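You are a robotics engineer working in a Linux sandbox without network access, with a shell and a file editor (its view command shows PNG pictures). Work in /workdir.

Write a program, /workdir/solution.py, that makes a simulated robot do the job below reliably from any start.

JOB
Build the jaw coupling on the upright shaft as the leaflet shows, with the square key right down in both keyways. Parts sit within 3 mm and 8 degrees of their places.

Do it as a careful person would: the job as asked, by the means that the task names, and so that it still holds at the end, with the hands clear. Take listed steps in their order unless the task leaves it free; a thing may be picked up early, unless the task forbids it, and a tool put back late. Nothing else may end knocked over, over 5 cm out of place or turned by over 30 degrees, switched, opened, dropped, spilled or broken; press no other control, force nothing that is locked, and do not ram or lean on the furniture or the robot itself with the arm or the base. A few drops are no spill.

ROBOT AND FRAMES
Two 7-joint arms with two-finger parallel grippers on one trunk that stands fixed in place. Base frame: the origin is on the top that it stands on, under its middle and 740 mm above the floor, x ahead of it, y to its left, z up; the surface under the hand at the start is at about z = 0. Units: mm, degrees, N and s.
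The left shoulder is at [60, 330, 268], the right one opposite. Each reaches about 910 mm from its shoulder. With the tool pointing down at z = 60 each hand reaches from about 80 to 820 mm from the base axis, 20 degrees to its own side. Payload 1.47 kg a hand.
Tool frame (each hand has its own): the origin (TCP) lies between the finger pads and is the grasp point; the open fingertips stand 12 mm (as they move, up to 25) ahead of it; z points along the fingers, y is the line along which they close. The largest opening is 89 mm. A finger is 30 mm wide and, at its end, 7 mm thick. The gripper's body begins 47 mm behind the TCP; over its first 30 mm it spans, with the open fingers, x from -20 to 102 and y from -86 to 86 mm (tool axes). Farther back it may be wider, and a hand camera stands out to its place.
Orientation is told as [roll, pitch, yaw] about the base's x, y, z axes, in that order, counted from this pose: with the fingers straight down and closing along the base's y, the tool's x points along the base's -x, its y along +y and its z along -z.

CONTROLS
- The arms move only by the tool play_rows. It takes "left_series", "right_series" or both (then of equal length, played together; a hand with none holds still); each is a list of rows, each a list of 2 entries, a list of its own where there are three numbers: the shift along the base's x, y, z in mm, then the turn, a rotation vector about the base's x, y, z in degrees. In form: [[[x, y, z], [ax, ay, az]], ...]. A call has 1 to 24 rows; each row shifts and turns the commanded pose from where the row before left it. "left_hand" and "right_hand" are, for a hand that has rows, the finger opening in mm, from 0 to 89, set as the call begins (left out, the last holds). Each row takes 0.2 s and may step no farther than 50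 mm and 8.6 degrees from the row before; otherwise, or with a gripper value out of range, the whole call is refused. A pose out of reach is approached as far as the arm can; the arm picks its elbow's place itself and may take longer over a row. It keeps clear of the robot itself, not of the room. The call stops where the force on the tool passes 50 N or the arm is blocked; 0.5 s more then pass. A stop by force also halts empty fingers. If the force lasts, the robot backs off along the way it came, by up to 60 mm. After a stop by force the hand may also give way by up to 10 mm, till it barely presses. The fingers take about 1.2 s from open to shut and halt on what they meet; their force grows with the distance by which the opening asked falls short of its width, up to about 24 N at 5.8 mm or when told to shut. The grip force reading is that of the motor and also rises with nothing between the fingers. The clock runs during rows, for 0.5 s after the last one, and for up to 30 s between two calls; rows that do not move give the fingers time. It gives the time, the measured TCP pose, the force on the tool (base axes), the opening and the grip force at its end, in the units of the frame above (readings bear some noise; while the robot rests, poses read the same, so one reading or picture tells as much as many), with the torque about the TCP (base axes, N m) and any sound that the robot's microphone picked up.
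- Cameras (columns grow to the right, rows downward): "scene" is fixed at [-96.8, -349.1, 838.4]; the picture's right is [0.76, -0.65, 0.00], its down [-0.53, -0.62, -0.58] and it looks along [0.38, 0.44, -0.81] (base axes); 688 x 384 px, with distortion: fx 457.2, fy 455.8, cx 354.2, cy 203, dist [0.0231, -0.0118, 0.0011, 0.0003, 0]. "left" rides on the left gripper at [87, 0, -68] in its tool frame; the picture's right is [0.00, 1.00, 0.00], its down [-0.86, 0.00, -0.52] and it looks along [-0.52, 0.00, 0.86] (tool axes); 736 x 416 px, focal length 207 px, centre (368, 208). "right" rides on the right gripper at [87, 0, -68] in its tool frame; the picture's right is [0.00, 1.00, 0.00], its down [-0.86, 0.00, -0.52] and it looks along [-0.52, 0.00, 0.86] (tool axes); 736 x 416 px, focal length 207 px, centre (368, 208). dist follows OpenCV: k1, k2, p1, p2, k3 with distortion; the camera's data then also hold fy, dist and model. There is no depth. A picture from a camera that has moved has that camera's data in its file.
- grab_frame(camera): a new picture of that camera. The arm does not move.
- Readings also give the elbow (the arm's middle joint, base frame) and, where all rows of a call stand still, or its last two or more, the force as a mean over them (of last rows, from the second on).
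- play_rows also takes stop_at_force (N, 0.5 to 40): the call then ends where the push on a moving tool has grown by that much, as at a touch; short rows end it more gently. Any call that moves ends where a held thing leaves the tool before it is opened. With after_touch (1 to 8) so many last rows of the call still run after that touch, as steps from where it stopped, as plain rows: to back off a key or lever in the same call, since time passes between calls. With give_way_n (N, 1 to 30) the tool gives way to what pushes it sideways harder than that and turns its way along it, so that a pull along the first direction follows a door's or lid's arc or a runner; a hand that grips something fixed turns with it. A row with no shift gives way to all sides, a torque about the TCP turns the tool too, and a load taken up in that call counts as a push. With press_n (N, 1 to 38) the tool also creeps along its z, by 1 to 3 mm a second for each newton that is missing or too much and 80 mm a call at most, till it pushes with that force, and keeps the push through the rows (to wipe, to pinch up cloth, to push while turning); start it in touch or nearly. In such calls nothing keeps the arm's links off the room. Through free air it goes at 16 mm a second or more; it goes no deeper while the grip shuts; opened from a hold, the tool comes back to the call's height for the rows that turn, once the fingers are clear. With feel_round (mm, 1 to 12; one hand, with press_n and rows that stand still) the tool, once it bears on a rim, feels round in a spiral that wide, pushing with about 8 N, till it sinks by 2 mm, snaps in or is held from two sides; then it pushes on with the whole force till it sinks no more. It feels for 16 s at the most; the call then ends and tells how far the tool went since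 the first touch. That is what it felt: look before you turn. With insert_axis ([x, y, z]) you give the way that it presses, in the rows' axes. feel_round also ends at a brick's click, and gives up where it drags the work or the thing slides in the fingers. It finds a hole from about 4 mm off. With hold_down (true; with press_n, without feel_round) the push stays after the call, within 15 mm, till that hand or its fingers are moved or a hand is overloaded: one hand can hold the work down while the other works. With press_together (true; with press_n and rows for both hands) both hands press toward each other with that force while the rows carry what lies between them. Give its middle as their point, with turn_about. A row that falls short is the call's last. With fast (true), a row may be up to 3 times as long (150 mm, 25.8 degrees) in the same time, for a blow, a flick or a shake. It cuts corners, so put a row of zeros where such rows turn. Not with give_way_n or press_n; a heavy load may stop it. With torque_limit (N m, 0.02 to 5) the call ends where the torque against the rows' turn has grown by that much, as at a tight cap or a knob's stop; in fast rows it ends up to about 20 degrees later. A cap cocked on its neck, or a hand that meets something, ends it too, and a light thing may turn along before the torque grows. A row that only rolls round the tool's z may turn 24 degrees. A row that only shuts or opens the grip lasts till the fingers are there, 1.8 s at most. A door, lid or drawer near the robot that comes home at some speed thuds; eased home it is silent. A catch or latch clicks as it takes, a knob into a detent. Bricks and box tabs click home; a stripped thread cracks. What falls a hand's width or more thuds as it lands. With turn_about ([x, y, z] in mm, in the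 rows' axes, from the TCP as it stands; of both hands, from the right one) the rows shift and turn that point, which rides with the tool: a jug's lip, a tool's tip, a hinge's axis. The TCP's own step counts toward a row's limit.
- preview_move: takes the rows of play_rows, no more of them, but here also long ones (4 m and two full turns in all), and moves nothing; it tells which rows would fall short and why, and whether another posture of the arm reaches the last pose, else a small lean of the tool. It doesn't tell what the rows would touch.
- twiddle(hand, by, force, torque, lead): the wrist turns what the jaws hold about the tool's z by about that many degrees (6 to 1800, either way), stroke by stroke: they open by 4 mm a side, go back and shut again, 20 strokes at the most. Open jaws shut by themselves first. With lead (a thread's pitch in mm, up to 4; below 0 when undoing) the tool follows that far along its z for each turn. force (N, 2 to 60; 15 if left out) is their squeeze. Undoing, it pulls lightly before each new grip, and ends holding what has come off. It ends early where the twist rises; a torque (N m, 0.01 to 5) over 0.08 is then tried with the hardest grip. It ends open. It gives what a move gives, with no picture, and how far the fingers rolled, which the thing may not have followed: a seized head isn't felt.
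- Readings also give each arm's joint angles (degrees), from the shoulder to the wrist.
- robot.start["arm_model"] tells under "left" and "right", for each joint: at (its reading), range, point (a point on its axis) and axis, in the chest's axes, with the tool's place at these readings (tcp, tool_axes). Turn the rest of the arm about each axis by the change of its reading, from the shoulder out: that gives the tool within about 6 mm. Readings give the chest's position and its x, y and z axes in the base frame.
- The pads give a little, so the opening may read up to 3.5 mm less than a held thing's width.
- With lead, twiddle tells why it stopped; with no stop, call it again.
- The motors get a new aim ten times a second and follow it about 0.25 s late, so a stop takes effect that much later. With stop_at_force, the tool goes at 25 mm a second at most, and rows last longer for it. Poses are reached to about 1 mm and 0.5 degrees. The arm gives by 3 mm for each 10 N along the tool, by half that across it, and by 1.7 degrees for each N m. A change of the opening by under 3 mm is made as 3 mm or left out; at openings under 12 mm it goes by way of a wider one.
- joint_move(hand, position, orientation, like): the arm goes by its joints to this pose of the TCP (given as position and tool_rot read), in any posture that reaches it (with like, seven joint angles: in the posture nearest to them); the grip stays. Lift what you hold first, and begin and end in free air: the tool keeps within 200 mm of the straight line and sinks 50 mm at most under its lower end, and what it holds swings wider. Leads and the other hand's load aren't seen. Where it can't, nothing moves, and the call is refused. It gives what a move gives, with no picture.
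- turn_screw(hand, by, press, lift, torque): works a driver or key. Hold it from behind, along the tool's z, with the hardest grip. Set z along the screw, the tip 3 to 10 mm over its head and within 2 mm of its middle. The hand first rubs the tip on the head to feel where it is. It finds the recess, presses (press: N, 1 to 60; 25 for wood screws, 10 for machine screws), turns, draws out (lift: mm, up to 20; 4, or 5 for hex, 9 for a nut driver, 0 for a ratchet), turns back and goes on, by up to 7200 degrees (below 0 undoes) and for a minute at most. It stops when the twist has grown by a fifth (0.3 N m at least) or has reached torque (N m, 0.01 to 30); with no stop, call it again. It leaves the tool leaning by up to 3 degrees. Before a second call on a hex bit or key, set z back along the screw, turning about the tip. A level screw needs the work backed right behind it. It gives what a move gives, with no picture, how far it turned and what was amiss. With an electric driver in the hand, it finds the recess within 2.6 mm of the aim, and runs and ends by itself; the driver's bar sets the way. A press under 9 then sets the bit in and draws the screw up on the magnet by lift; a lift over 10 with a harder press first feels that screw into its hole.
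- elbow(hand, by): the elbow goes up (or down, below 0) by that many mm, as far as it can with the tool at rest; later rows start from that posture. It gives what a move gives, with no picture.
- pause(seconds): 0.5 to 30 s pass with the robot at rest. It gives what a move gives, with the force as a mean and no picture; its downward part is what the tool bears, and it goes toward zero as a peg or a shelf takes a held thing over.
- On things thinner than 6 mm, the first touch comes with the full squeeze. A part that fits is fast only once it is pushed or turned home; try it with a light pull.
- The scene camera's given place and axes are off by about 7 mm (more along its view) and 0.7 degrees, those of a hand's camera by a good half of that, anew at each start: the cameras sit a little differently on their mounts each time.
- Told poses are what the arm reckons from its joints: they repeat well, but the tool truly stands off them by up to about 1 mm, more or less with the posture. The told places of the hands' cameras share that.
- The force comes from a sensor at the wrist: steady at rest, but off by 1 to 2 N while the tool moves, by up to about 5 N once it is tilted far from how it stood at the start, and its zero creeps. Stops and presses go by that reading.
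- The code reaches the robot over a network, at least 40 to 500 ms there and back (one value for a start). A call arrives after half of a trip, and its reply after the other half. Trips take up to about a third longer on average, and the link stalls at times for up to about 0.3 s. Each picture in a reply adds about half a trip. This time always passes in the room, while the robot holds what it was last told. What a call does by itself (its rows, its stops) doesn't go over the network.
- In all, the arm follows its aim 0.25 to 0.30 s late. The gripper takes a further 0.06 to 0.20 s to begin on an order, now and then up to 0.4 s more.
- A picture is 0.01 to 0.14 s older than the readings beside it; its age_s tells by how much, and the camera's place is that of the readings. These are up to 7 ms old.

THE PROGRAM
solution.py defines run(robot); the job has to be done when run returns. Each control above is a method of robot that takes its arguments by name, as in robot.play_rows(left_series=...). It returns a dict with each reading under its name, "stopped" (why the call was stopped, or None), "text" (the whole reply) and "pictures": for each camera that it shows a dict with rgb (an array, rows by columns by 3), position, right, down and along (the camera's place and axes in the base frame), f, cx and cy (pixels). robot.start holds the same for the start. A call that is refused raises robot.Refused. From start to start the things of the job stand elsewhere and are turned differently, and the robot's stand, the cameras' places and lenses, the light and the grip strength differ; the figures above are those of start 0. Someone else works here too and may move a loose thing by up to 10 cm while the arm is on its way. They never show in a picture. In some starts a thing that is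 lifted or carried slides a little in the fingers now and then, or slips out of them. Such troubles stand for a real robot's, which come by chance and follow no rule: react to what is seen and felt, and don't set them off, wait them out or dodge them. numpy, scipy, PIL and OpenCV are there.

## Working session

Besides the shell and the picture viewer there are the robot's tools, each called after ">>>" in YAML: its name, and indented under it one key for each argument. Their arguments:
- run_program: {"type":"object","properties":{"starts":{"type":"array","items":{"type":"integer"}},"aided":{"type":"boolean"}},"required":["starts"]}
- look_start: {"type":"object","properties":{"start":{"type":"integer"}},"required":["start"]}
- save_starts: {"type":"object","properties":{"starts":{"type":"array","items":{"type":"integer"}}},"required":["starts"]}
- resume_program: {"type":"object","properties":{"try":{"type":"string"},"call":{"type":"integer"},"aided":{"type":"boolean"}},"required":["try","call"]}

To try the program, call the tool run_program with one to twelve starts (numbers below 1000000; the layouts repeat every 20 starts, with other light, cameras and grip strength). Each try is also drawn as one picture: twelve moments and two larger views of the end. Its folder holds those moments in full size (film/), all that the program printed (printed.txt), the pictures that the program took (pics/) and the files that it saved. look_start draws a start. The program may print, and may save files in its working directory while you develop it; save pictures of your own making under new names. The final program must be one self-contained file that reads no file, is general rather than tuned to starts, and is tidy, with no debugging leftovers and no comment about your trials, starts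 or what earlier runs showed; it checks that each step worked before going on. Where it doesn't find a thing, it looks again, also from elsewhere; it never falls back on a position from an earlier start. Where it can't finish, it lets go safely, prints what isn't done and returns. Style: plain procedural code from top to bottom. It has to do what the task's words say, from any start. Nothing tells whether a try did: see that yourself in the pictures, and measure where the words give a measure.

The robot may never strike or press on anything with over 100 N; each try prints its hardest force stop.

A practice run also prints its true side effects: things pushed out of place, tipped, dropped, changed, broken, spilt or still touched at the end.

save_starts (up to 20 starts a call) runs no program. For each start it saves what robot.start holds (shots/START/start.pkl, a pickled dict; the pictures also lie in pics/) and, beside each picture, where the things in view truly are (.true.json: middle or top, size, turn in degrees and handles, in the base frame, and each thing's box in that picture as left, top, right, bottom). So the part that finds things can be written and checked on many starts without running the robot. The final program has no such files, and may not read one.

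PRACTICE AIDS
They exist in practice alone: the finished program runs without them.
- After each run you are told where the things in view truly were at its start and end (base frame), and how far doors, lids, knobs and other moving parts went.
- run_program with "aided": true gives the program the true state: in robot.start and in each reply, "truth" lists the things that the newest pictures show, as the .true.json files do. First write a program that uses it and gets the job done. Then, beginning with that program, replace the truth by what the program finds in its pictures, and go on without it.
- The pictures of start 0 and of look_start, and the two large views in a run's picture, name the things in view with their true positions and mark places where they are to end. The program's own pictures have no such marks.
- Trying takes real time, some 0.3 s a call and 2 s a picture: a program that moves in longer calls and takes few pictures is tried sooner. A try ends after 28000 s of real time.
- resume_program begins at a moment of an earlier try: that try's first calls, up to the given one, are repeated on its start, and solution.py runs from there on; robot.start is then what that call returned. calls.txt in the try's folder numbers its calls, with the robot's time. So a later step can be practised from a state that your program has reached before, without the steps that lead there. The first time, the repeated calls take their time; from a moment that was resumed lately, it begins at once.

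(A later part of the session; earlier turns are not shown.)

View /workdir/w/a.png

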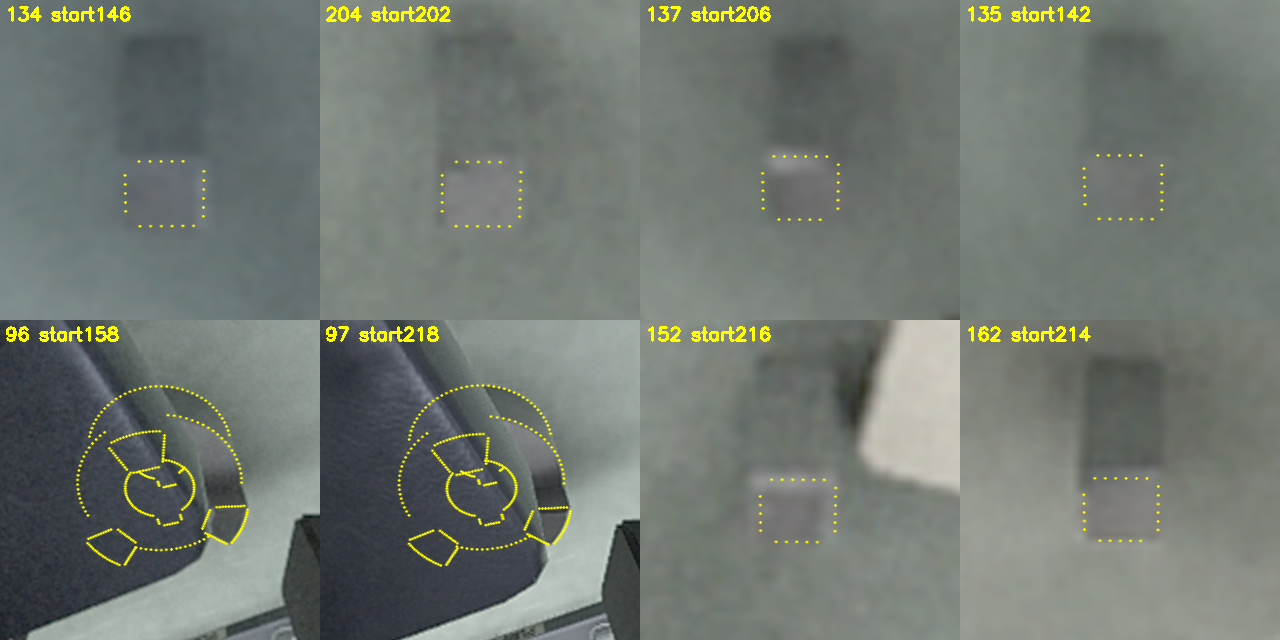

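```bash
cd /workdir && cat final.sh && ./final.sh && wc solution.py && awk 'length>120' solution.py; grep -n "log(" solution.py; python3 -m pyflakes solution.py 2>&1 | head; sed -n 1,400p solution.py
```

```text
#!/bin/bash
cd /workdir; cat src/[0-8]*.py | grep -vE "^\s*(log\(|W.setdefault\('log')" > solution.py; python3 -m py_compile solution.py
 1397  8256 63020 solution.py
355:        light = np.log(cv2.GaussianBlur(pic['rgb'].astype(np.float32), (0, 0), 0.7) + 5)
python3.13: No module named pyflakes
"""Builds the jaw coupling on the upright shaft: spacer, grey hub, key, spider, black hub.

A pose is a pair (position, axes) in the base frame; lengths are mm, angles degrees.
Each part has its origin under its middle and its x axis toward its keyway.
"""
from collections import namedtuple
from itertools import islice

import cv2
import numpy as np
from scipy.spatial.transform import Rotation

HANDS = ('left', 'right')
UP = np.array([0.0, 0.0, 1.0])
FINGERS_DOWN = np.diag([-1.0, 1.0, -1.0])

W = {}  # what is known of the robot and the table in this run


# ---------------------------------------------------------------- geometry

def wrap(angle, period=360.0):
    return (angle + period / 2) % period - period / 2


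def turn(vector):
    return Rotation.from_rotvec(vector, degrees=True).as_matrix()


def turn_between(axes, goal):
    return Rotation.from_matrix(goal @ axes.T).as_rotvec(degrees=True)


def spin(yaw):
    return turn(UP * yaw)


def yaw_of(axes):
    return np.degrees(np.arctan2(axes[1, 0] - axes[0, 1], axes[0, 0] + axes[1, 1]))


def lean_of(axes):
    return np.degrees(np.arccos(np.clip(axes[2, 2], -1, 1)))


def upright(x, y, z=0.0, yaw=0.0):
    return np.array([x, y, z], float), spin(yaw)


def compose(a, b):
    return a[0] + a[1] @ b[0], a[1] @ b[1]


def invert(pose):
    return -pose[1].T @ pose[0], pose[1].T


def shifted(pose, by):
    return pose[0] + by, pose[1]


def apart(a, b):
    return np.hypot(a[0] - b[0], a[1] - b[1])


# ---------------------------------------------------------------- shapes

def arc(radius, first, last):
    angles = np.radians(np.linspace(first, last, int(abs(last - first) / 5) + 2))
    return radius * np.c_[np.cos(angles), np.sin(angles)]


def circle(radius):
    return arc(radius, 0, 360)[:-1]


def keyed(radius, half_width, reach):
    angle = np.degrees(np.arcsin(half_width / radius))
    return np.vstack([arc(radius, angle, 360 - angle), [[reach, -half_width], [reach, half_width]]])


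def box(x, y):
    return np.array([[x, y], [-x, y], [-x, -y], [x, -y]], float)


def turned(outline, yaw):
    return np.asarray(outline, float) @ spin(yaw)[:2, :2].T


def prism(outline, foot, top, hole=None, edges='top'):
    """An upright solid; edges names those that show in a picture (top, foot, sides)."""
    return dict(loops=[outline] if hole is None else [outline, hole], foot=foot, top=top, edges=edges)


def prism_edges(solid):
    """Points along a prism's edges, each with its direction: rows of x, y, z, dx, dy, dz."""
    rows = []
    for loop in solid['loops']:
        steps = np.roll(loop, -1, 0) - loop
        marks = np.r_[0, np.cumsum(np.linalg.norm(steps, axis=1))]
        steps /= np.diff(marks)[:, None]
        sharp = np.sum(steps * np.roll(steps, 1, 0), 1) < 0.9
        corners = np.r_[marks[:-1][sharp], marks[:-1][sharp] + marks[-1], -9]
        along = np.arange(0.5, marks[-1], 1.0 if marks[-1] < 150 or sharp.sum() > 4 else 2.0)
        along = along[np.abs(along[:, None] - corners).min(1) > 0.9]
        side = np.searchsorted(marks, along) - 1
        flat = np.c_[loop[side] + steps[side] * (along - marks[side])[:, None], steps[side]]
        rows += [[x, y, solid[end], dx, dy, 0] for end in ('top', 'foot') if end in solid['edges']
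                 for x, y, dx, dy in flat]
        if 'sides' in solid['edges']:
            heights = np.arange(solid['foot'] + 1.5, solid['top'] - 1)
            rows += [[x, y, z, 0, 0, 1] for x, y in loop[sharp] for z in heights]
    return rows


def shape(*solids):
    """The edges of some prisms, and a relief (4 cells to the mm) that tells what hides them."""
    relief = np.full((640, 640), -99, np.float32)
    covers = []
    for solid in solids:
        inside = np.zeros(relief.shape, np.uint8)
        cv2.fillPoly(inside, [np.round((loop * 4 + 320) * 16).astype(np.int32) for loop in solid['loops']], 1, shift=4)
        relief[(inside > 0) & (relief < solid['top'])] = solid['top']
        covers.append(cv2.dilate(inside, np.ones((5, 5), np.uint8)))
    edges = np.array([row for solid in solids for row in prism_edges(solid) if not any(
        beside is not solid and beside['foot'] - 0.1 < row[2] < beside['top'] + 0.1
        and cover[round(row[1] * 4 + 320), round(row[0] * 4 + 320)] for beside, cover in zip(solids, covers))])
    return dict(points=edges[:, :3], tangents=edges[:, 3:], normals=np.zeros((len(edges), 3)),
                relief=cv2.erode(relief, np.ones((3, 3), np.uint8)))


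def hub(bore, first_jaw, jaws_up):
    jaw = np.vstack([arc(29, -18, 18), arc(16.9, 18, -18)[[0, -1]]])
    body, jaws = ((1, 26), (26, 37.7, None, 'top')) if jaws_up else ((13, 38), (0.5, 13, None, 'foot sides'))
    return shape(prism(circle(28.9), *body, bore, 'top foot'),
                 *[prism(turned(jaw, first_jaw + yaw), *jaws) for yaw in (0, 120, 240)])


def barrel(radius, bore, half_length):
    """A tube that lies along x: its rims, and lines on its side that show where they are seen at a graze."""
    relief = shape(*[prism(box(half_length, y), 0, radius + z - 0.5) for y, z in arc(radius - 0.5, 0, 85)])['relief']
    rims = [[x, r * y, radius + r * z, 0, -z, y, 0, 0, 0] for x in (-half_length, half_length)
            for r, every in ((radius, 1), (bore, 2)) for y, z in circle(1)[::every]]
    lines = [[x, radius * y, radius + radius * z, 1, 0, 0, 0, y, z] for x in np.arange(1 - half_length, half_length)
             for y, z in arc(1, 0, 180)]
    edges = np.array(rims + lines)
    return dict(points=edges[:, :3], tangents=edges[:, 3:6], normals=edges[:, 6:], relief=relief)


GREY_BORE, BLACK_BORE = keyed(12.2, 4.3, 16.3), keyed(9.5, 3.1, 12.55)
LOBE = [[16.05, -3], [27.8, -5.5], [27.8, 5.5], [16.05, 3]]
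ROUND_BASE = [prism(circle(46.3), 12, 16.6), prism(circle(40), 17, 30, edges=''), prism(circle(36), 17, 44, edges=''),
              prism(circle(32.75), 50, 56.3), prism(circle(15.3), 57, 60.8)]
BOLTS = [prism(turned(circle(4.3) + [26.05, 0], yaw), 57, 58) for yaw in (0, 120, 240)]
SHAPES = {
    'round base': shape(*ROUND_BASE, prism(circle(11.1), 62, 98)),
    'base': shape(*ROUND_BASE, *BOLTS, prism(box(64.1, 64.1), 0, 11.6), prism(keyed(11.1, 4.9, 7.2), 62, 98)),
    'key block': shape(prism(box(25, 20), 0, 11, box(4.5, 4.5))),
    'spacer': shape(prism(circle(18.8), 1.2, 10.6, circle(12.4), 'top foot')),
    'spacer on shaft': shape(prism(circle(18.8), 1.2, 10.6, edges='top foot'), prism(circle(12), 11, 36, edges='')),
    'key': shape(prism(box(3.6, 3.6), 0, 25)),
    'spider': shape(prism(np.vstack([turned(LOBE, yaw) for yaw in range(30, 360, 60)]), 0, 12.9, circle(6.9))),
    'grey hub': hub(GREY_BORE, 60, True),
    'black hub': hub(BLACK_BORE, 0, False),
    'upturned grey hub': hub(GREY_BORE, 60, False),
    'upturned black hub': hub(BLACK_BORE, 0, True),
    'lying grey hub': barrel(29, 12.2, 13),
    'lying black hub': barrel(29, 9.5, 12.5),
    'lying key': shape(prism(box(12.2, 3.8), 0, 8)),
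}

# Size; the turn after which it looks the same; the least match that counts as found; the width that the fingers
# close on, the height of their tips over its foot, and the step between the headings at which they can take it.
Kind = namedtuple('Kind', 'radius height period least width tips step')
KINDS = {
    'key block': Kind(32, 11, 180, 0.25, 0, 0, 0),
    'spacer': Kind(19, 10, 5, 0.35, 38, 1.5, 15),
    'key': Kind(6, 25, 90, 0.3, 8, 17.5, 90),
    'spider': Kind(28, 13, 60, 0.35, 55, 5, 30),
    'grey hub': Kind(29, 38, 360, 0.35, 58, 8, 15),
    'black hub': Kind(29, 38, 360, 0.35, 58, 16, 15),
    'upturned grey hub': Kind(29, 38, 360, 0.35, 58, 7, 15),
    'upturned black hub': Kind(29, 38, 360, 0.35, 58, 2, 15),
    'lying grey hub': Kind(36, 58, 180, 0.28, 58, 11, 180),
    'lying black hub': Kind(36, 58, 180, 0.28, 58, 11, 180),
    'lying key': Kind(13, 8, 180, 0.38, 8, 1.3, 180),
}
MAY_LEAN = ('spacer', 'spider', 'grey hub', 'black hub', 'upturned grey hub', 'upturned black hub', 'lying key')


def part_of(name):
    return name.replace('lying ', '').replace('upturned ', '')


def postures(part):
    return [name for name in KINDS if part_of(name) == part]


# ---------------------------------------------------------------- pictures

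def prepare(picture, hand, tool, width):
    """A hand camera's picture, with where the camera and the hand stood."""
    left, _, right = np.linalg.svd(np.array([picture['right'], picture['down'], picture['along']], float))
    return dict(hand=hand, tool=tool, width=width, rgb=picture['rgb'], f=picture['f'], axes=left @ right,
                position=np.array(picture['position'], float), centre=np.array([picture['cx'], picture['cy']]) - 0.5)


def smooth(pic):
    """The picture with its dark parts lifted and its grain softened."""
    return cv2.GaussianBlur(16 * np.sqrt(pic['rgb'].astype(np.float32) + 4), (0, 0), 0.6)


def camera(pic, mount=None):
    """The camera's place and axes (as rows), corrected by how it sits on its mount."""
    mount = W[pic['hand']]['mount'] if mount is None else mount
    return pic['position'] + mount[:3] @ pic['axes'], turn(mount[3:]) @ pic['axes']


def project(pic, points, mount=None):
    eye, axes = camera(pic, mount)
    local = (points - eye) @ axes.T
    return local[..., :2] / np.maximum(local[..., 2:], 1.0) * pic['f'] + pic['centre']


def sample(image, pixels, how=cv2.INTER_LINEAR):
    pixels = np.clip(pixels, -9, 9999).astype(np.float32)
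    return cv2.remap(image, pixels[..., 0], pixels[..., 1], how, borderMode=cv2.BORDER_REPLICATE)


def fingertip(width):
    """How far the fingertips stand ahead of the TCP at this opening."""
    return np.interp(width, [0, 8, 20, 38, 58, 70, 89], [24, 24.6, 25, 24.2, 21.3, 18.6, 12])


def in_view(pic, points):
    """Which points lie in the picture and not behind the gripper."""
    pixels = project(pic, points)
    free = (pixels > 4).all(-1) & (pixels < np.array(pic['rgb'].shape[1::-1]) - [5, 60]).all(-1)
    origin, axes = pic['tool']
    eye = (camera(pic)[0] - origin) @ axes
    rays = (points - origin) @ axes - eye
    for x in (17, 8, 0, -8, -17):
        share = (x - eye[0]) / np.minimum(rays[..., 0], -1e-6)
        out = np.abs(eye[1] + rays[..., 1] * share) - pic['width'] / 2
        z = eye[2] + rays[..., 2] * share
        free &= (share > 1) | (z > fingertip(pic['width']) + 2.5) | (out < -2.5) | (out > 28 + np.maximum(0, -z))
    return free


def visible_edges(pic, name, pose):
    """The shape's edge points that the picture can show, their pixels and their directions there."""
    model = SHAPES[name]
    rays = (camera(pic)[0] - pose[0]) @ pose[1] - model['points']
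    rays /= np.linalg.norm(rays, axis=1)[:, None]
    keep = (np.abs(np.sum(rays * model['tangents'], 1)) < 0.93) & (np.abs(np.sum(rays * model['normals'], 1)) < 0.043)
    points, tangents, rays = model['points'][keep], model['tangents'][keep], rays[keep]
    path = points[:, None] + rays[:, None] * np.r_[np.arange(0.8, 10, 0.8), np.arange(10, 100, 2.5)][:, None]
    clear = (sample(model['relief'], path[..., :2] * 4 + 320, cv2.INTER_NEAREST) < path[..., 2] + 0.05).all(1)
    world = points @ pose[1].T + pose[0]
    keep = clear & in_view(pic, world)
    pixels = project(pic, world[keep])
    along = project(pic, world[keep] + 0.1 * tangents[keep] @ pose[1].T) - pixels
    return points[keep], pixels, along / (np.linalg.norm(along, axis=1)[:, None] + 1e-9)


def edge_field(pic, blur):
    """Edge directions as doubled angles, of length near 127 on any clear edge; in bytes, with 128 for zero."""
    if ('field', blur) not in pic:
        gx, gy = (cv2.Sobel(smooth(pic), cv2.CV_32F, *order) / 8 for order in ((1, 0), (0, 1)))
        xx, xy, yy = ((a * b).sum(2) for a, b in ((gx, gx), (gx, gy), (gy, gy)))
        field = np.dstack([yy - xx, -2 * xy]) / (xx + yy + 40)[..., None]
        pic['field', blur] = (127 * cv2.GaussianBlur(field, (0, 0), blur) + 128.5).astype(np.uint8)
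    return pic['field', blur]


def scan(name, pics, pose, reach=0.0, yaws=(0.0,), blur=1.0):
    """The best match (0 to 1) of the shape's edges among shifts and turns of a pose, and that pose."""
    steps = np.linspace(-reach, reach, 2 * int(reach / max(1.2, 0.9 * blur)) + 1)
    shifts = np.array([[x, y, 0] for x in steps for y in steps])
    best = (-1.0, pose)
    for yaw in yaws:
        trial = (pose[0], pose[1] @ spin(yaw))
        total = np.zeros(len(shifts))
        for pic in pics:
            points, _, along = visible_edges(pic, name, trial)
            if len(points):
                pixels = project(pic, (points @ trial[1].T + trial[0])[None] + shifts[:, None])
                doubled = np.c_[along[:, 0] ** 2 - along[:, 1] ** 2, 2 * along[:, 0] * along[:, 1]]
                edges = (sample(edge_field(pic, blur), pixels) - np.float32(128)) / 127
                total += np.einsum('spc,pc->s', edges, doubled) / (len(points) + 8)
        if total.max() / len(pics) > best[0]:
            best = (total.max() / len(pics), shifted(trial, shifts[total.argmax()]))
    return best


def nearest_edges(pic, pixels, along, reach):
    """For each pixel the strongest edge within reach across it: its place, its normal and a weight."""
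    normals = np.c_[-along[:, 1], along[:, 0]]
    offsets = np.arange(-reach - 1, reach + 1.01, 0.25)
    lines = pixels[:, None] + normals[:, None] * offsets[:, None]
    image = smooth(pic)
    profile = sum(sample(image, lines + k * along[:, None], cv2.INTER_CUBIC) for k in (-1, 0, 1)) / 3
    slope = np.linalg.norm(profile[:, 4:] - profile[:, :-4], axis=2)
    before, at, after, offsets = slope[:, :-2], slope[:, 1:-1], slope[:, 2:], offsets[3:-3]
    merit = np.where((at >= before) & (at > after), at * np.exp(-0.5 * (offsets / reach) ** 2), 0)
    pick = np.arange(len(pixels)), merit.argmax(1)
    fine = 0.125 * (before - after)[pick] / np.minimum((before - 2 * at + after)[pick], -1e-6)
    found = pixels + normals * np.clip(offsets[pick[1]] + fine, -reach, reach)[:, None]
    return found, normals, np.clip((at[pick] - 3) / 15, 0, 1) * (merit[pick] > 0)


ON_TABLE = (20, 20, 0.01, 0.01, 0.01, 20)


def fit(name, pics, pose, slack=ON_TABLE, reaches=(3, 2, 1.5, 1.5), calibrate=False, frame=np.eye(3)):
    """Refines a pose on the pictures' edges. slack tells how far each shift and turn may be off, in
    the axes of frame. With calibrate, the mount of the pictures' camera is refined too."""
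    state = W[pics[0]['hand']]
    pivot = SHAPES[name]['points'].mean(0)
    spread = np.r_[slack, [5, 5, 10, 1, 1, 1] * calibrate]
    x = np.r_[np.zeros(6), state['mount'][:6 * calibrate]]

    def moved(x):
        axes = turn(frame @ x[3:6]) @ pose[1]
        return pose[0] + frame @ x[:3] + (pose[1] - axes) @ pivot, axes

    def misses(x):
        position, axes = moved(x)
        parts = [weights * np.sum((project(pic, points @ axes.T + position, x[6:] if calibrate else None) - found)
                                  * normals, 1) for pic, points, found, normals, weights in matches]
        return np.concatenate(parts + [x / spread])

    for reach in reaches:
        matches = []
        for pic in pics:
            points, pixels, along = visible_edges(pic, name, moved(x))
            if len(points):
                matches.append((pic, points, *nearest_edges(pic, pixels, along, reach)))
        miss = misses(x)
        jacobian = np.array([(misses(x + 1e-4 * unit) - miss) / 1e-4 for unit in np.eye(len(x))]).T
        step = np.zeros(len(x))
        for _ in range(5):
            trust = 1 / (1 + (4 * (miss + jacobian @ step) / reach) ** 2)
            trust[-len(x):] = 1
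            step = -np.linalg.solve(jacobian.T @ (jacobian * trust[:, None]), jacobian.T @ (trust * miss))
        x = x + step
        if calibrate:
            state['mount'] = x[6:]
    return moved(x)


def colours(pic):
    """Per pixel, from 0 to 255: not bare table, red, brass, blue."""
    if 'colours' not in pic:
        light = np.log(cv2.GaussianBlur(pic['rgb'].astype(np.float32), (0, 0), 0.7) + 5)
        look = np.dstack([cv2.GaussianBlur(light[..., [0, 2]] - light[..., [1]], (0, 0), 0.8), light.mean(2)])
        ground = grid(0)[10:260:4, 80:500:4].reshape(-1, 3)
        seen = sample(look, project(pic, ground[in_view(pic, ground)])[None])[0]
        table = np.median(seen, 0)
        for near in (0.12, 0.08, 0.06, 0.06):
            table = np.median(seen[np.linalg.norm((seen - table)[:, :2], axis=1) < near], 0)
        bare = (np.linalg.norm((look - table)[..., :2], axis=2) < 0.07) & (np.abs(look - table)[..., 2] < 0.7)
        for _ in range(2):
            sums = np.dstack([look * bare[..., None], bare]).astype(np.float32)
            sums = cv2.blur(cv2.blur(sums, (31, 31)), (31, 31))
            local = (sums[..., :3] + 0.02 * table) / (sums[..., 3:] + 0.02)
            unlike = np.linalg.norm((look - local) / np.float32([0.065, 0.065, 0.27]), axis=2)
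            bare &= unlike < 0.8
        red, blue, _ = np.moveaxis(look - table, 2, 0)
        masks = [np.clip(2 * unlike - 1, 0, 1), (red > 0.5) & (blue > -0.2), (red > 0.15) & (blue < -0.2),
                 (red < -0.1) & (blue > 0.3)]
        pic['colours'] = (255 * np.dstack(masks)).astype(np.uint8)
    return pic['colours']


CELL = 2.0
CORNER = np.array([-20.0, -720.0])


def grid(z):
    x, y = np.meshgrid(CORNER[0] + CELL * np.arange(380), CORNER[1] + CELL * np.arange(620), indexing='ij')
    return np.dstack([x, y, np.full(x.shape, z)])


def level(pics, z):
    """The colours of a level plane from 0 to 1, as a mean over the pictures; 'not bare' where none shows it."""
    strips = []
    for points in np.array_split(grid(z), 10):
        total, weights = np.zeros(points.shape[:2] + (4,)), np.full(points.shape[:2], 1e-3)
        total[..., 0] = 255 * weights
        for pic in pics:
            weight = in_view(pic, points) * (300 / np.linalg.norm(points - camera(pic)[0], axis=2)) ** 2
            total += weight[..., None] * sample(colours(pic), project(pic, points))
            weights += weight
        strips.append((total / weights[..., None] / 255).astype(np.float32))
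    return np.vstack(strips)


# ---------------------------------------------------------------- the table
```

```bash
cd /workdir && sed -n 400,900p solution.py
```

```text
def disc(image, radius):
    cells = np.arange(-int(radius / CELL), int(radius / CELL) + 1) * CELL
    kernel = (np.hypot(*np.meshgrid(cells, cells)) <= radius).astype(np.float32)
    return cv2.filter2D(image.astype(np.float32), -1, kernel / kernel.sum())


def grown(mask, radius):
    return disc(mask, radius) > 1e-4


def within(centre, radius):
    return np.linalg.norm(grid(0)[..., :2] - centre[:2], axis=2) <= radius


def under(pose, half_x, half_y):
    return (np.abs((grid(0) - pose[0]) @ pose[1])[..., :2] <= [half_x, half_y]).all(2)


def peaks(image, least, spacing, most=3):
    """The places of the highest values of a table image."""
    image, found = image.copy(), []
    while len(found) < most and image.max() > least:
        found.append(grid(0)[np.unravel_index(image.argmax(), image.shape)])
        image[within(found[-1], spacing)] = 0
    return found


def showing(pics, point, most):
    """The nearest pictures in which a point is in view."""
    useful = [pic for pic in pics if in_view(pic, point + UP * 10)]
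    return sorted(useful, key=lambda pic: np.linalg.norm(pic['position'] - point))[:most]


def match(name, pics, point, reach):
    """Looks for a part that stands within reach of a point, turned any way: its match and its pose."""
    if not pics:
        return 0.0, upright(*point)
    period = KINDS[name].period
    rough = scan(name, pics, upright(*point), reach, np.arange(0, min(period, 180), 15.0), 1.5)[1]
    pose = scan(name, pics, rough, 1.2, np.arange(0, period, 5.0))[1]
    pose = fit(name, pics, pose)
    return scan(name, pics, pose)[0], pose


def find_base(pics):
    blue = disc(level(pics, 25)[..., 3], 45)
    tries = [scan('round base', pics, upright(*point), 32, blur=2.0) for point in peaks(blue, 0.15, 80)]
    score, pose = max(tries, key=lambda t: t[0], default=(0, None))
    return pose if score > 0.15 else None


def read_table(pics, wanted):
    """Maps how high things stand on the table, and lists the likely places of the wanted parts."""
    low, middle, high = (level(pics, z) for z in (4, 21, 36))
    plate = under(W['base'], 67, 67)
    robot = within(np.zeros(2), 75) | np.any([within(W[hand]['shoulder'], 72) for hand in HANDS], 0)
    taken = (low[..., 0] > 0.8) & ~plate & ~robot
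    count, labels, stats, _ = cv2.connectedComponentsWithStats((disc(taken, 10) > 0.95).astype(np.uint8))
    large = grown(np.isin(labels, [k for k in range(1, count) if stats[k, 2:4].max() * CELL > 140]), 11)
    leaning = np.minimum(25 + 1.9 * CELL * np.cumsum(large, 0), 270) * large  # the leaflet leans back
    bolts = [within(W['base'][0] + W['base'][1][:, :2] @ corner, 11) * 21.0 for corner in box(52, 52)]
    housing = [within(W['base'][0], radius) * top for radius, top in ((49, 18.0), (43, 62.0))]
    W['fixed'] = np.max([cv2.dilate(leaning, np.ones((1, 9))), under(W['base'], 66, 66) * 12.5, *bolts, *housing], 0)
    W['loose'] = np.maximum(grown(taken, 2) * 14.0, grown(taken & (high[..., 0] > 0.85), 8) * 40.0) * ~large

    well_seen = np.vstack([sum(in_view(pic, strip) for pic in pics) >= 2 for strip in np.array_split(grid(4), 10)])
    near = well_seen & (grid(0)[..., 0] > 30) & ~robot & ~grown(large, 6) & within(W['base'][0], 520)
    field = near & ~plate
    tall, flat = np.minimum(low[..., 0], middle[..., 0]) ** 3 * field, low[..., 0] ** 3 * field
    hubs = peaks(disc(tall, 27) - 0.5 * disc(tall, 45), 0.12, 45, 6)
    tints = np.maximum(low, middle) * near[..., None]
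    hints = {'spacer': peaks(disc(tints[..., 2], 19), 0.06, 45), 'grey hub': hubs, 'black hub': hubs,
             'spider': peaks(disc(tints[..., 1], 26), 0.08, 55)}
    W['places'] = {}
    for part in (part for part in wanted if part in hints):
        names = postures(part) if part in W['handled'] else [part]
        W['places'][part] = rank(pics, [(name, point) for point in hints[part] for name in names], 0)
        for name, pose in W['places'][part][:1]:
            field &= ~within(pose[0], KINDS[name].radius + 7)
            wipe(name, pose)
            stamp(name, pose)
    blocks = peaks(disc(flat * field, 20) - 0.5 * disc(flat * field, 36), 0.4, 40, 2)
    block = rank(pics, [('key block', point) for point in blocks], 0.3)[:1]
    for _, pose in block:
        field &= ~under(pose, 28, 23)
        W['loose'][under(pose, 33, 28)] = np.minimum(W['loose'][under(pose, 33, 28)], 12)
        W['fixed'] = np.maximum(W['fixed'], under(pose, 27, 22) * 12.0)
    if 'key' in wanted:
        field &= ~grown(disc(taken, 11) > 0.99, 13) & within(W['base'][0], 450)
        places = key_places(pics, tall * field, flat * field, ~grown(robot | large | ~well_seen, 12))
        for name, pose in places[:1]:
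            wipe(name, pose)
            stamp(name, pose)
        W['places']['key'] = places[:4] + [('lying key', pose) for _, pose in block]


def key_places(pics, tall, flat, field):
    """Where something slim stands or lies alone, the likeliest place first."""
    found = []
    for name, image in (('key', tall), ('lying key', flat)):
        slim = (disc(image, 3) - disc(image, 12)) * field
        for point in peaks(slim, 0.15, 14, 4):
            score, pose = match(name, showing(pics, point, 4), point, 4)
            if name == 'key':
                inside, around = under(pose, 3, 3), under(pose, 11, 11) & ~under(pose, 7, 7)
            else:
                inside, around = under(pose, 11, 3), under(pose, 11, 12) & ~under(pose, 11, 7)
            found.append(((score + 0.2) * (image[inside].mean() - image[around].mean()), name, pose))
    return best_first(found, 0.04)


def rank(pics, tries, least):
    """Matches some (shape, point) pairs, and gives those that are good enough as (shape, pose)."""
    found = []
    for name, point in tries:
        score, pose = match(name, showing(pics, point, 4), point, 6)
        found.append((score, name, pose))
    return best_first(found, least)


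def best_first(found, least):
    """Sorts (merit, shape, pose) into (shape, pose), with one entry for each place."""
    places = []
    for merit, name, pose in sorted(found, key=lambda t: -t[0]):
        if merit > least and all(apart(pose[0], known[0]) > 1.5 * KINDS[name].radius for _, known in places):
            places.append((name, pose))
    return places


def stamp(name, pose):
    W['loose'] = np.maximum(W['loose'], within(pose[0], KINDS[name].radius + 3) * (KINDS[name].height + 1.0))


def wipe(name, pose):
    """Takes a part out of the height map, along with the fringe that its shadow left there."""
    W['loose'][within(pose[0] + pose[1][:, 2] * KINDS[name].height / 2, KINDS[name].radius + 9)] = 0
    W['loose'] *= grown(disc(W['loose'] > 0, 6) > 0.95, 8)


# ---------------------------------------------------------------- the arms

class GiveUp(Exception):
    """The job cannot be carried on."""


def note(reply):
    for hand in HANDS:
        if hand + '_position' in reply:
            axes = Rotation.from_euler('xyz', reply[hand + '_tool_rot'], degrees=True).as_matrix() @ FINGERS_DOWN
            W[hand].update(tool=(np.array(reply[hand + '_position'], float), axes), width=reply[hand + '_width'],
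                           joints=np.array(reply[hand + '_joint angles']))
    return reply


def tool_pose(point, yaw, pitch=0.0):
    return np.array(point, float), spin(yaw) @ turn([0, pitch, 0]) @ FINGERS_DOWN


def heading(pose):
    return np.degrees(np.arctan2(-pose[1][0, 1], pose[1][1, 1]))


def bearing(hand, point):
    x, y = (point - W[hand]['shoulder'])[:2]
    return np.degrees(np.arctan2(y, x))


def twist(hand, pose):
    """The wrist's turn at a tool pose; 0 where the camera is on the side away from the shoulder."""
    return wrap(heading(pose) - 180 - bearing(hand, pose[0]))


def leans_back(pose):
    return pose[1][2, 0] > 0.5


def comfortable(hand, pose):
    wrist = pose[0] - 247 * pose[1][:, 2]
    return abs(twist(hand, pose)) <= (95 if leans_back(pose) else 135) and 185 < apart(wrist, W[hand]['shoulder']) < 700


def hand_points(width):
    """Points on the fingers, the gripper's body, the camera and the wrist, in the tool frame."""
    fingers = [[x, side * (width / 2 + out), fingertip(width) - back] for x in range(-15, 16, 5) for side in (-1, 1)
               for back, out in ((0, 0), (0, 4), (0, 7), (6, 12), (20, 15), (38, 22), (52, 34), (66, 47))]
    body = [[side * x, y, z] for x, z in ((0, -47), (23, -47), (35, -100), (45, -150)) for side in (-1, 1)
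            for y in range(-54, 55, 12)]
    boxes = [[x, y, z] for x, z in ((45, -90), (70, -60), (88, -54), (106, -60), (106, -90), (-42, -80), (-60, -80),
                                    (-60, -135)) for y in (-20, -7, 7, 20)]
    wrist = [[x, y, z] for radius, z in ((70, -165), (70, -200), (85, -240)) for x, y in circle(radius)[::4]]
    return np.array(fingers + body + boxes + wrist)


UNDER_WRIST = np.array([[x, y, -60] for x in range(-120, 121, 15) for y in range(-120, 121, 15)
                        if np.hypot(x, y) <= 120])


def clearance(pose, points, on_top=0.0):
    """The least height of some points of the tool frame over what stands on the table, with some room on top
    of the coupling. Where the tool leans far back, the arm's wrist hangs low and counts too."""
    world = points @ pose[1].T + pose[0]
    if leans_back(pose):
        world = np.vstack([world, pose[0] + pose[1] @ [-76, 0, -247] + UNDER_WRIST])
    if 'fixed' not in W:
        return world[:, 2].min() - 255
    rows, columns = np.clip(np.round((world[:, :2] - CORNER) / CELL).astype(int), 0, np.array(W['fixed'].shape) - 1).T
    out = np.linalg.norm(world[:, :2] - W['base'][0][:2], axis=1)
    stack = np.maximum((out < 35) * (W['top'] + on_top), (out < 16) * 98.0)
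    return (world[:, 2] - np.max([W['fixed'][rows, columns], W['loose'][rows, columns], stack], 0)).min()


def line(start, goal, step=40.0, swing=8.0):
    """Poses along the straight way from one pose to another."""
    vector = turn_between(start[1], goal[1])
    count = int(np.ceil(max(np.linalg.norm(goal[0] - start[0]) / step, np.linalg.norm(vector) / swing, 1)))
    return [(start[0] + (goal[0] - start[0]) * s, turn(vector * s) @ start[1]) for s in np.arange(1, count + 1) / count]


def route(hand, start, goal, points, laden):
    """Poses up, across and down to a goal: over all things, round the shoulder, without winding the wrist.
    A laden hand goes slowly, and no higher than it must."""
    shoulder = W[hand]['shoulder']
    least = min(apart(start[0], shoulder), apart(goal[0], shoulder), 240)
    first, last = twist(hand, start), twist(hand, goal)
    if start is W[hand]['aim']:
        wound = -W[hand]['sense'] * W[hand]['joints'][6]
        first = wound + wrap(first - wound)
    tilts = [spin(-heading(pose)) @ pose[1] for pose in (start, goal)]
    shares = np.linspace(0, 1, 161)
    fine = []
    for s in shares:
        point = start[0] + (goal[0] - start[0]) * s
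        point[:2] = (shoulder + (point - shoulder) * max(1, least / apart(point, shoulder)))[:2]
        yaw = first + (last - first) * s + 180 + bearing(hand, point)
        fine.append((point, spin(yaw) @ turn(turn_between(*tilts) * s) @ tilts[0]))
    needed = np.array([max(pose[0][2] + 15 - clearance(pose, points, 0 if laden else 40),
                           (50 if laden else 65) - (points @ pose[1][2]).min()) for pose in fine])
    if laden:
        needed[[0, -1]] = np.maximum(needed[[0, -1]], [start[0][2], goal[0][2]])
        length = apart(start[0], goal[0]) + abs(last - first) + np.linalg.norm(turn_between(*tilts))
        heights = (needed - length * np.abs(shares - shares[:, None])).max(1)
    else:
        heights = np.maximum([point[2] for point, _ in fine], needed.max())
    fine = [(np.r_[point[:2], z], axes) for (point, axes), z in zip(fine, heights)]
    step = 22.0 if laden else 40.0
    across = [fine[0]]
    for pose, after in zip(fine[1:], fine[2:]):
        if len(line(across[-1], after, step)) > 1:
            across += line(across[-1], pose, step)
    return line(start, fine[0], step) + across[1:] + line(across[-1], fine[-1], step) + line(fine[-1], goal, step)


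def series(start, poses):
    return [[(b[0] - a[0]).tolist(), turn_between(a[1], b[1]).tolist()] for a, b in zip([start] + poses, poses)]


def thinned(poses, most):
    return [poses[k] for k in np.unique(np.linspace(len(poses) - 1, 0, most, endpoint=False).round().astype(int))]


def play(hand, poses, **options):
    """Moves through the poses; False if the arm was stopped or fell short."""
    arm = W[hand]
    arm['parked'] = False
    for k in range(0, len(poses), 24):
        way = [arm['aim']] + poses[k:k + 24]
        reply = note(W['robot'].play_rows(**{hand + '_series': series(way[0], way[1:])}, **options))
        arm['aim'] = way[-1]
        if 'press_n' in options:
            arm['aim'] = (np.r_[way[-1][0][:2], arm['tool'][0][2]], way[-1][1])
        if reply['stopped'] or np.linalg.norm(arm['tool'][0] - arm['aim'][0]) > 6:
            passed = [pose for a, b in zip(way, way[1:]) for pose in [a] + line(a, b, 0.2, 0.5)]
            nearest = min(passed, key=lambda pose: np.linalg.norm(pose[0] - arm['tool'][0]))
            on_the_way = (np.linalg.norm(nearest[0] - arm['tool'][0]) < 1.5
                          and np.linalg.norm(turn_between(nearest[1], arm['tool'][1])) < 1.5)
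            arm['aim'] = nearest if on_the_way else arm['tool']
            return False
    return True


def square_up(hand):
    """Brings the elbow back over the line from shoulder to hand, so that the arm's posture repeats."""
    arm = W[hand]
    aim, joints, sense = arm['aim'], arm['joints'], arm['sense']
    like = [sense * bearing(hand, aim[0]), joints[1], 0, joints[3], 0, joints[5], -sense * twist(hand, aim)]
    angles = Rotation.from_matrix(aim[1] @ FINGERS_DOWN).as_euler('xyz', degrees=True)
    try:
        note(W['robot'].joint_move(hand=hand, position=aim[0].tolist(), orientation=angles.tolist(),
                                   like=[float(angle) for angle in like]))
    except W['robot'].Refused:
        pass


def outline(hand):
    """Points on the hand and on what it holds, in the tool frame."""
    points = hand_points(W[hand]['width'])
    if W[hand]['held']:
        name, grip = W[hand]['held']
        rim = circle(KINDS[name].radius + 3)[::6]
        hull = np.array([[x, y, z] for x, y in np.vstack([rim, rim / 2]) for z in (0, KINDS[name].height)])
        points = np.vstack([points, hull @ grip[1].T + grip[0]])
    return points


def go(hand, goal, width=None):
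    """Travels to a pose in free air, with the fingers set to a width if one is given. False if it fell short."""
    if width is not None and abs(W[hand]['width'] - width) > 2:
        set_fingers(hand, width)
    arrived = play(hand, route(hand, W[hand]['aim'], goal, outline(hand), W[hand]['held'] is not None))
    if arrived and abs(W[hand]['joints'][2]) > 6 and not leans_back(goal):
        square_up(hand)
    return arrived


def can_go(hand, goal, then=()):
    """Whether the arm can travel to a pose, and on through up to twelve more."""
    poses = thinned(route(hand, W[hand]['aim'], goal, outline(hand), False), 12) + list(then)
    try:
        reply = W['robot'].preview_move(**{hand + '_series': series(W[hand]['aim'], poses)})
    except W['robot'].Refused:
        return False
    return 'fall short' not in reply['text']


def set_fingers(hand, width):
    still = [W[hand]['aim']] * 2
    play(hand, still, **{hand + '_hand': float(width)})
    for _ in range(4):
        before = W[hand]['width']
        if abs(before - width) < 1.5:
            break
        play(hand, still)
        if abs(W[hand]['width'] - before) < 0.3:
            break


def rise(hand, by, step=15.0):
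    return play(hand, line(W[hand]['aim'], shifted(W[hand]['aim'], UP * by), step))


def feel_to(hand, goals, step, force=6.0):
    """Moves slowly through some poses; False if it touched something on the way."""
    poses = [pose for start, goal in zip([W[hand]['aim']] + goals, goals) for pose in line(start, goal, step, 2.0)]
    return play(hand, poses, stop_at_force=force)


def snap(hand):
    picture = W['robot'].grab_frame(camera=hand)['pictures'][hand]
    return prepare(picture, hand, W[hand]['tool'], W[hand]['width'])


def side_pose(hand, x, out, pitch=0.0):
    return tool_pose([x, out * np.sign(W[hand]['shoulder'][1]), 290], 180, pitch)


def park(hand):
    if not W[hand]['parked']:
        W[hand]['parked'] = go(hand, side_pose(hand, 280, 470))


def other(hand):
    return HANDS[1 - HANDS.index(hand)]


def wake(robot):
    W.clear()
    W.update(robot=robot, top=62.0, handled=set(), failed=[])
    for hand in HANDS:
        model = robot.start['arm_model'][hand]
        W[hand] = dict(shoulder=np.array(model['point'][0]) + robot.start['chest position'], mount=np.zeros(6),
                       sense=np.sign(model['axis'][0][2]), held=None, middle=0.0, parked=False)
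    note(robot.start)
    for hand in HANDS:
        W[hand]['aim'] = W[hand]['tool']


# ---------------------------------------------------------------- looking round

VIEWS = ((340, 330, 20), (340, 110, 20), (170, 110, 0))  # x, distance to the hand's side, pitch
MORE_VIEWS = ((250, 520, 0), (400, 450, 25), (420, 220, 25), (380, 0, 25), (240, 0, 0), (210, 140, -10))


def look_round(views):
    pics = []
    for hand in HANDS:
        park(other(hand))
        for view in views:
            if go(hand, side_pose(hand, *view), 89):
                pics.append(snap(hand))
    return pics


def view_pose(hand, point, wrist_turn, back, z, pitch=0.0):
    """A tool pose at height z that stands back from a point; with back = 87 the camera is right over it."""
    yaw = wrist_turn + 180 + bearing(hand, point)
    return tool_pose(np.r_[point[:2], z] + spin(yaw)[:, 0] * back, yaw, pitch)


def look_from(hand, poses):
    """Pictures from those of the poses that are safe and in reach."""
    return [snap(hand) for pose in poses if comfortable(hand, pose) and clearance(pose, outline(hand)) > 10
            and can_go(hand, pose) and go(hand, pose)]


def calibrate(hand):
    """Measures the base, and how the camera sits on the hand, from pictures taken all round the shaft."""
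    views = ((-110, 50, 140), (-70, 60, 200), (-40, 0, 150), (0, 0, 215), (40, 0, 150), (110, 50, 140))
    pics = look_from(hand, [view_pose(hand, W['base'][0], *view) for view in views])
    if len(pics) < 3:
        return False
    farthest = max(pics, key=lambda pic: pic['position'][2])
    pose = scan('round base', [farthest], W['base'], 14, blur=1.5)[1]
    pose = fit('round base', pics, pose, (20, 20, 0.01, 0.01, 0.01, 0.01), (12, 10, 8, 6, 4, 3, 2), True)
    pose = scan('base', pics, pose, 0, np.arange(0, 360, 3.0), 1.5)[1]
    pose = fit('base', pics, pose, ON_TABLE, (4, 3, 2, 1.5, 1.5), True)
    if scan('base', pics, pose)[0] < 0.4:
        W[hand]['mount'] = np.zeros(6)
        return False
    W['base'] = pose
    return True


def get_bearings(robot):
    """Finds the base, picks the hand that builds, calibrates both cameras and maps the table."""
    pics = [prepare(robot.start['pictures'][hand], hand, W[hand]['tool'], W[hand]['width']) for hand in HANDS]
    for views in (VIEWS, MORE_VIEWS):
        pics += look_round(views)
        W['base'] = find_base(pics)
        if W['base'] is None:
            continue
        W['main'] = min(HANDS, key=lambda hand: apart(W[hand]['shoulder'], W['base'][0]))
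        read_table(pics, [])
        park(other(W['main']))
        if calibrate(W['main']):
            helper = [pic for pic in pics if pic['hand'] != W['main']]
            fit('base', helper, W['base'], [0.01] * 6, (8, 6, 4, 3, 2, 1.5), True)
            read_table(pics, W['to do'])
            return
    raise GiveUp('the base with the shaft was not found')


# ---------------------------------------------------------------- finding a part

SEAT = {'spacer': 62, 'grey hub': 72, 'key': 72, 'spider': 98, 'black hub': 99}  # height of the foot when built in
RIM = {'spacer': 97, 'grey hub': 97, 'key': 97.5, 'spider': 110, 'black hub': 111}  # ... and where it enters


def home(part, yaw=0.0):
    """A part's place in the coupling. Spider and black hub follow the turn of what lies under them."""
    yaw += W['jaw turn'] * (part in ('spider', 'black hub'))
    return compose(W['base'], upright(12 * (part == 'key'), 0, SEAT[part], yaw))


def look_at(point, top):
    """Two near pictures of a place, from right above it and from aslant, as far as an arm can get there."""
    most = []
    for hand in (W['main'], other(W['main'])):
        pics = []
        for back, pitch in ((87, 0), (20, 0), (0, -20), (-40, -25)):
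            poses = [view_pose(hand, point, wrist_turn, back, top + over, pitch) for over in (50, 90, 130)
                     for wrist_turn in (0, 45, -45, 90, -90, 130, -130)]
            poses = [pose for pose in poses if comfortable(hand, pose) and clearance(pose, hand_points(89)) > 15
                     and apart(pose[0], W[other(hand)]['shoulder']) > 240 and apart(pose[0], (0, 0)) > 110]
            for pose in poses[:3]:
                park(other(hand))
                if can_go(hand, pose) and go(hand, pose, 89):
                    pics.append(snap(hand))
                    break
            if len(pics) == 2:
                return pics
        most = max(most, pics, key=len)
    return most


def best(tries):
    return max(tries, key=lambda t: t[0])


def match_fallen(name, pics, point):
    """Looks for a part that leans on something or lies on top of it near a point: its match and its pose."""
    kind = KINDS[name]
    yaws = np.arange(0, 120 if kind.period == 360 else kind.period, 24)
    tries, found = [], []
    for tilt in (0, 12, 24, 38, 55):
        for way in range(0, 360, 45 if tilt else 360):
            axes = turn(spin(way)[:, 0] * tilt)
            foot = np.r_[point[:2] - axes[:2, 2] * kind.height / 2, kind.radius * np.sin(np.radians(tilt))]
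            tries += [scan(name, pics, (foot + UP * floor, axes), 18, yaws, 2.0) for floor in (0, 12)]
    for _, pose in sorted(tries, key=lambda t: -t[0])[:5]:
        pose = fit(name, pics, pose, [20] * 6, (4, 3, 3))
        pose = fit(name, pics, scan(name, pics, pose, 1.2, np.arange(0, kind.period, 5.0))[1], [20] * 6)
        possible = pose[0][2] > -3 and lean_of(pose[1]) < (40 if name == 'lying key' else 60)
        found.append((scan(name, pics, pose)[0] * possible, pose))
    return best(found)


def recognise(part, pics, point):
    """The shape and pose of a part that the pictures show near a point, or None."""
    names = postures(part) + ['black hub'] * (part == 'grey hub')
    score, pose, name = best((*match(name, pics, point, 12), name) for name in names)
```

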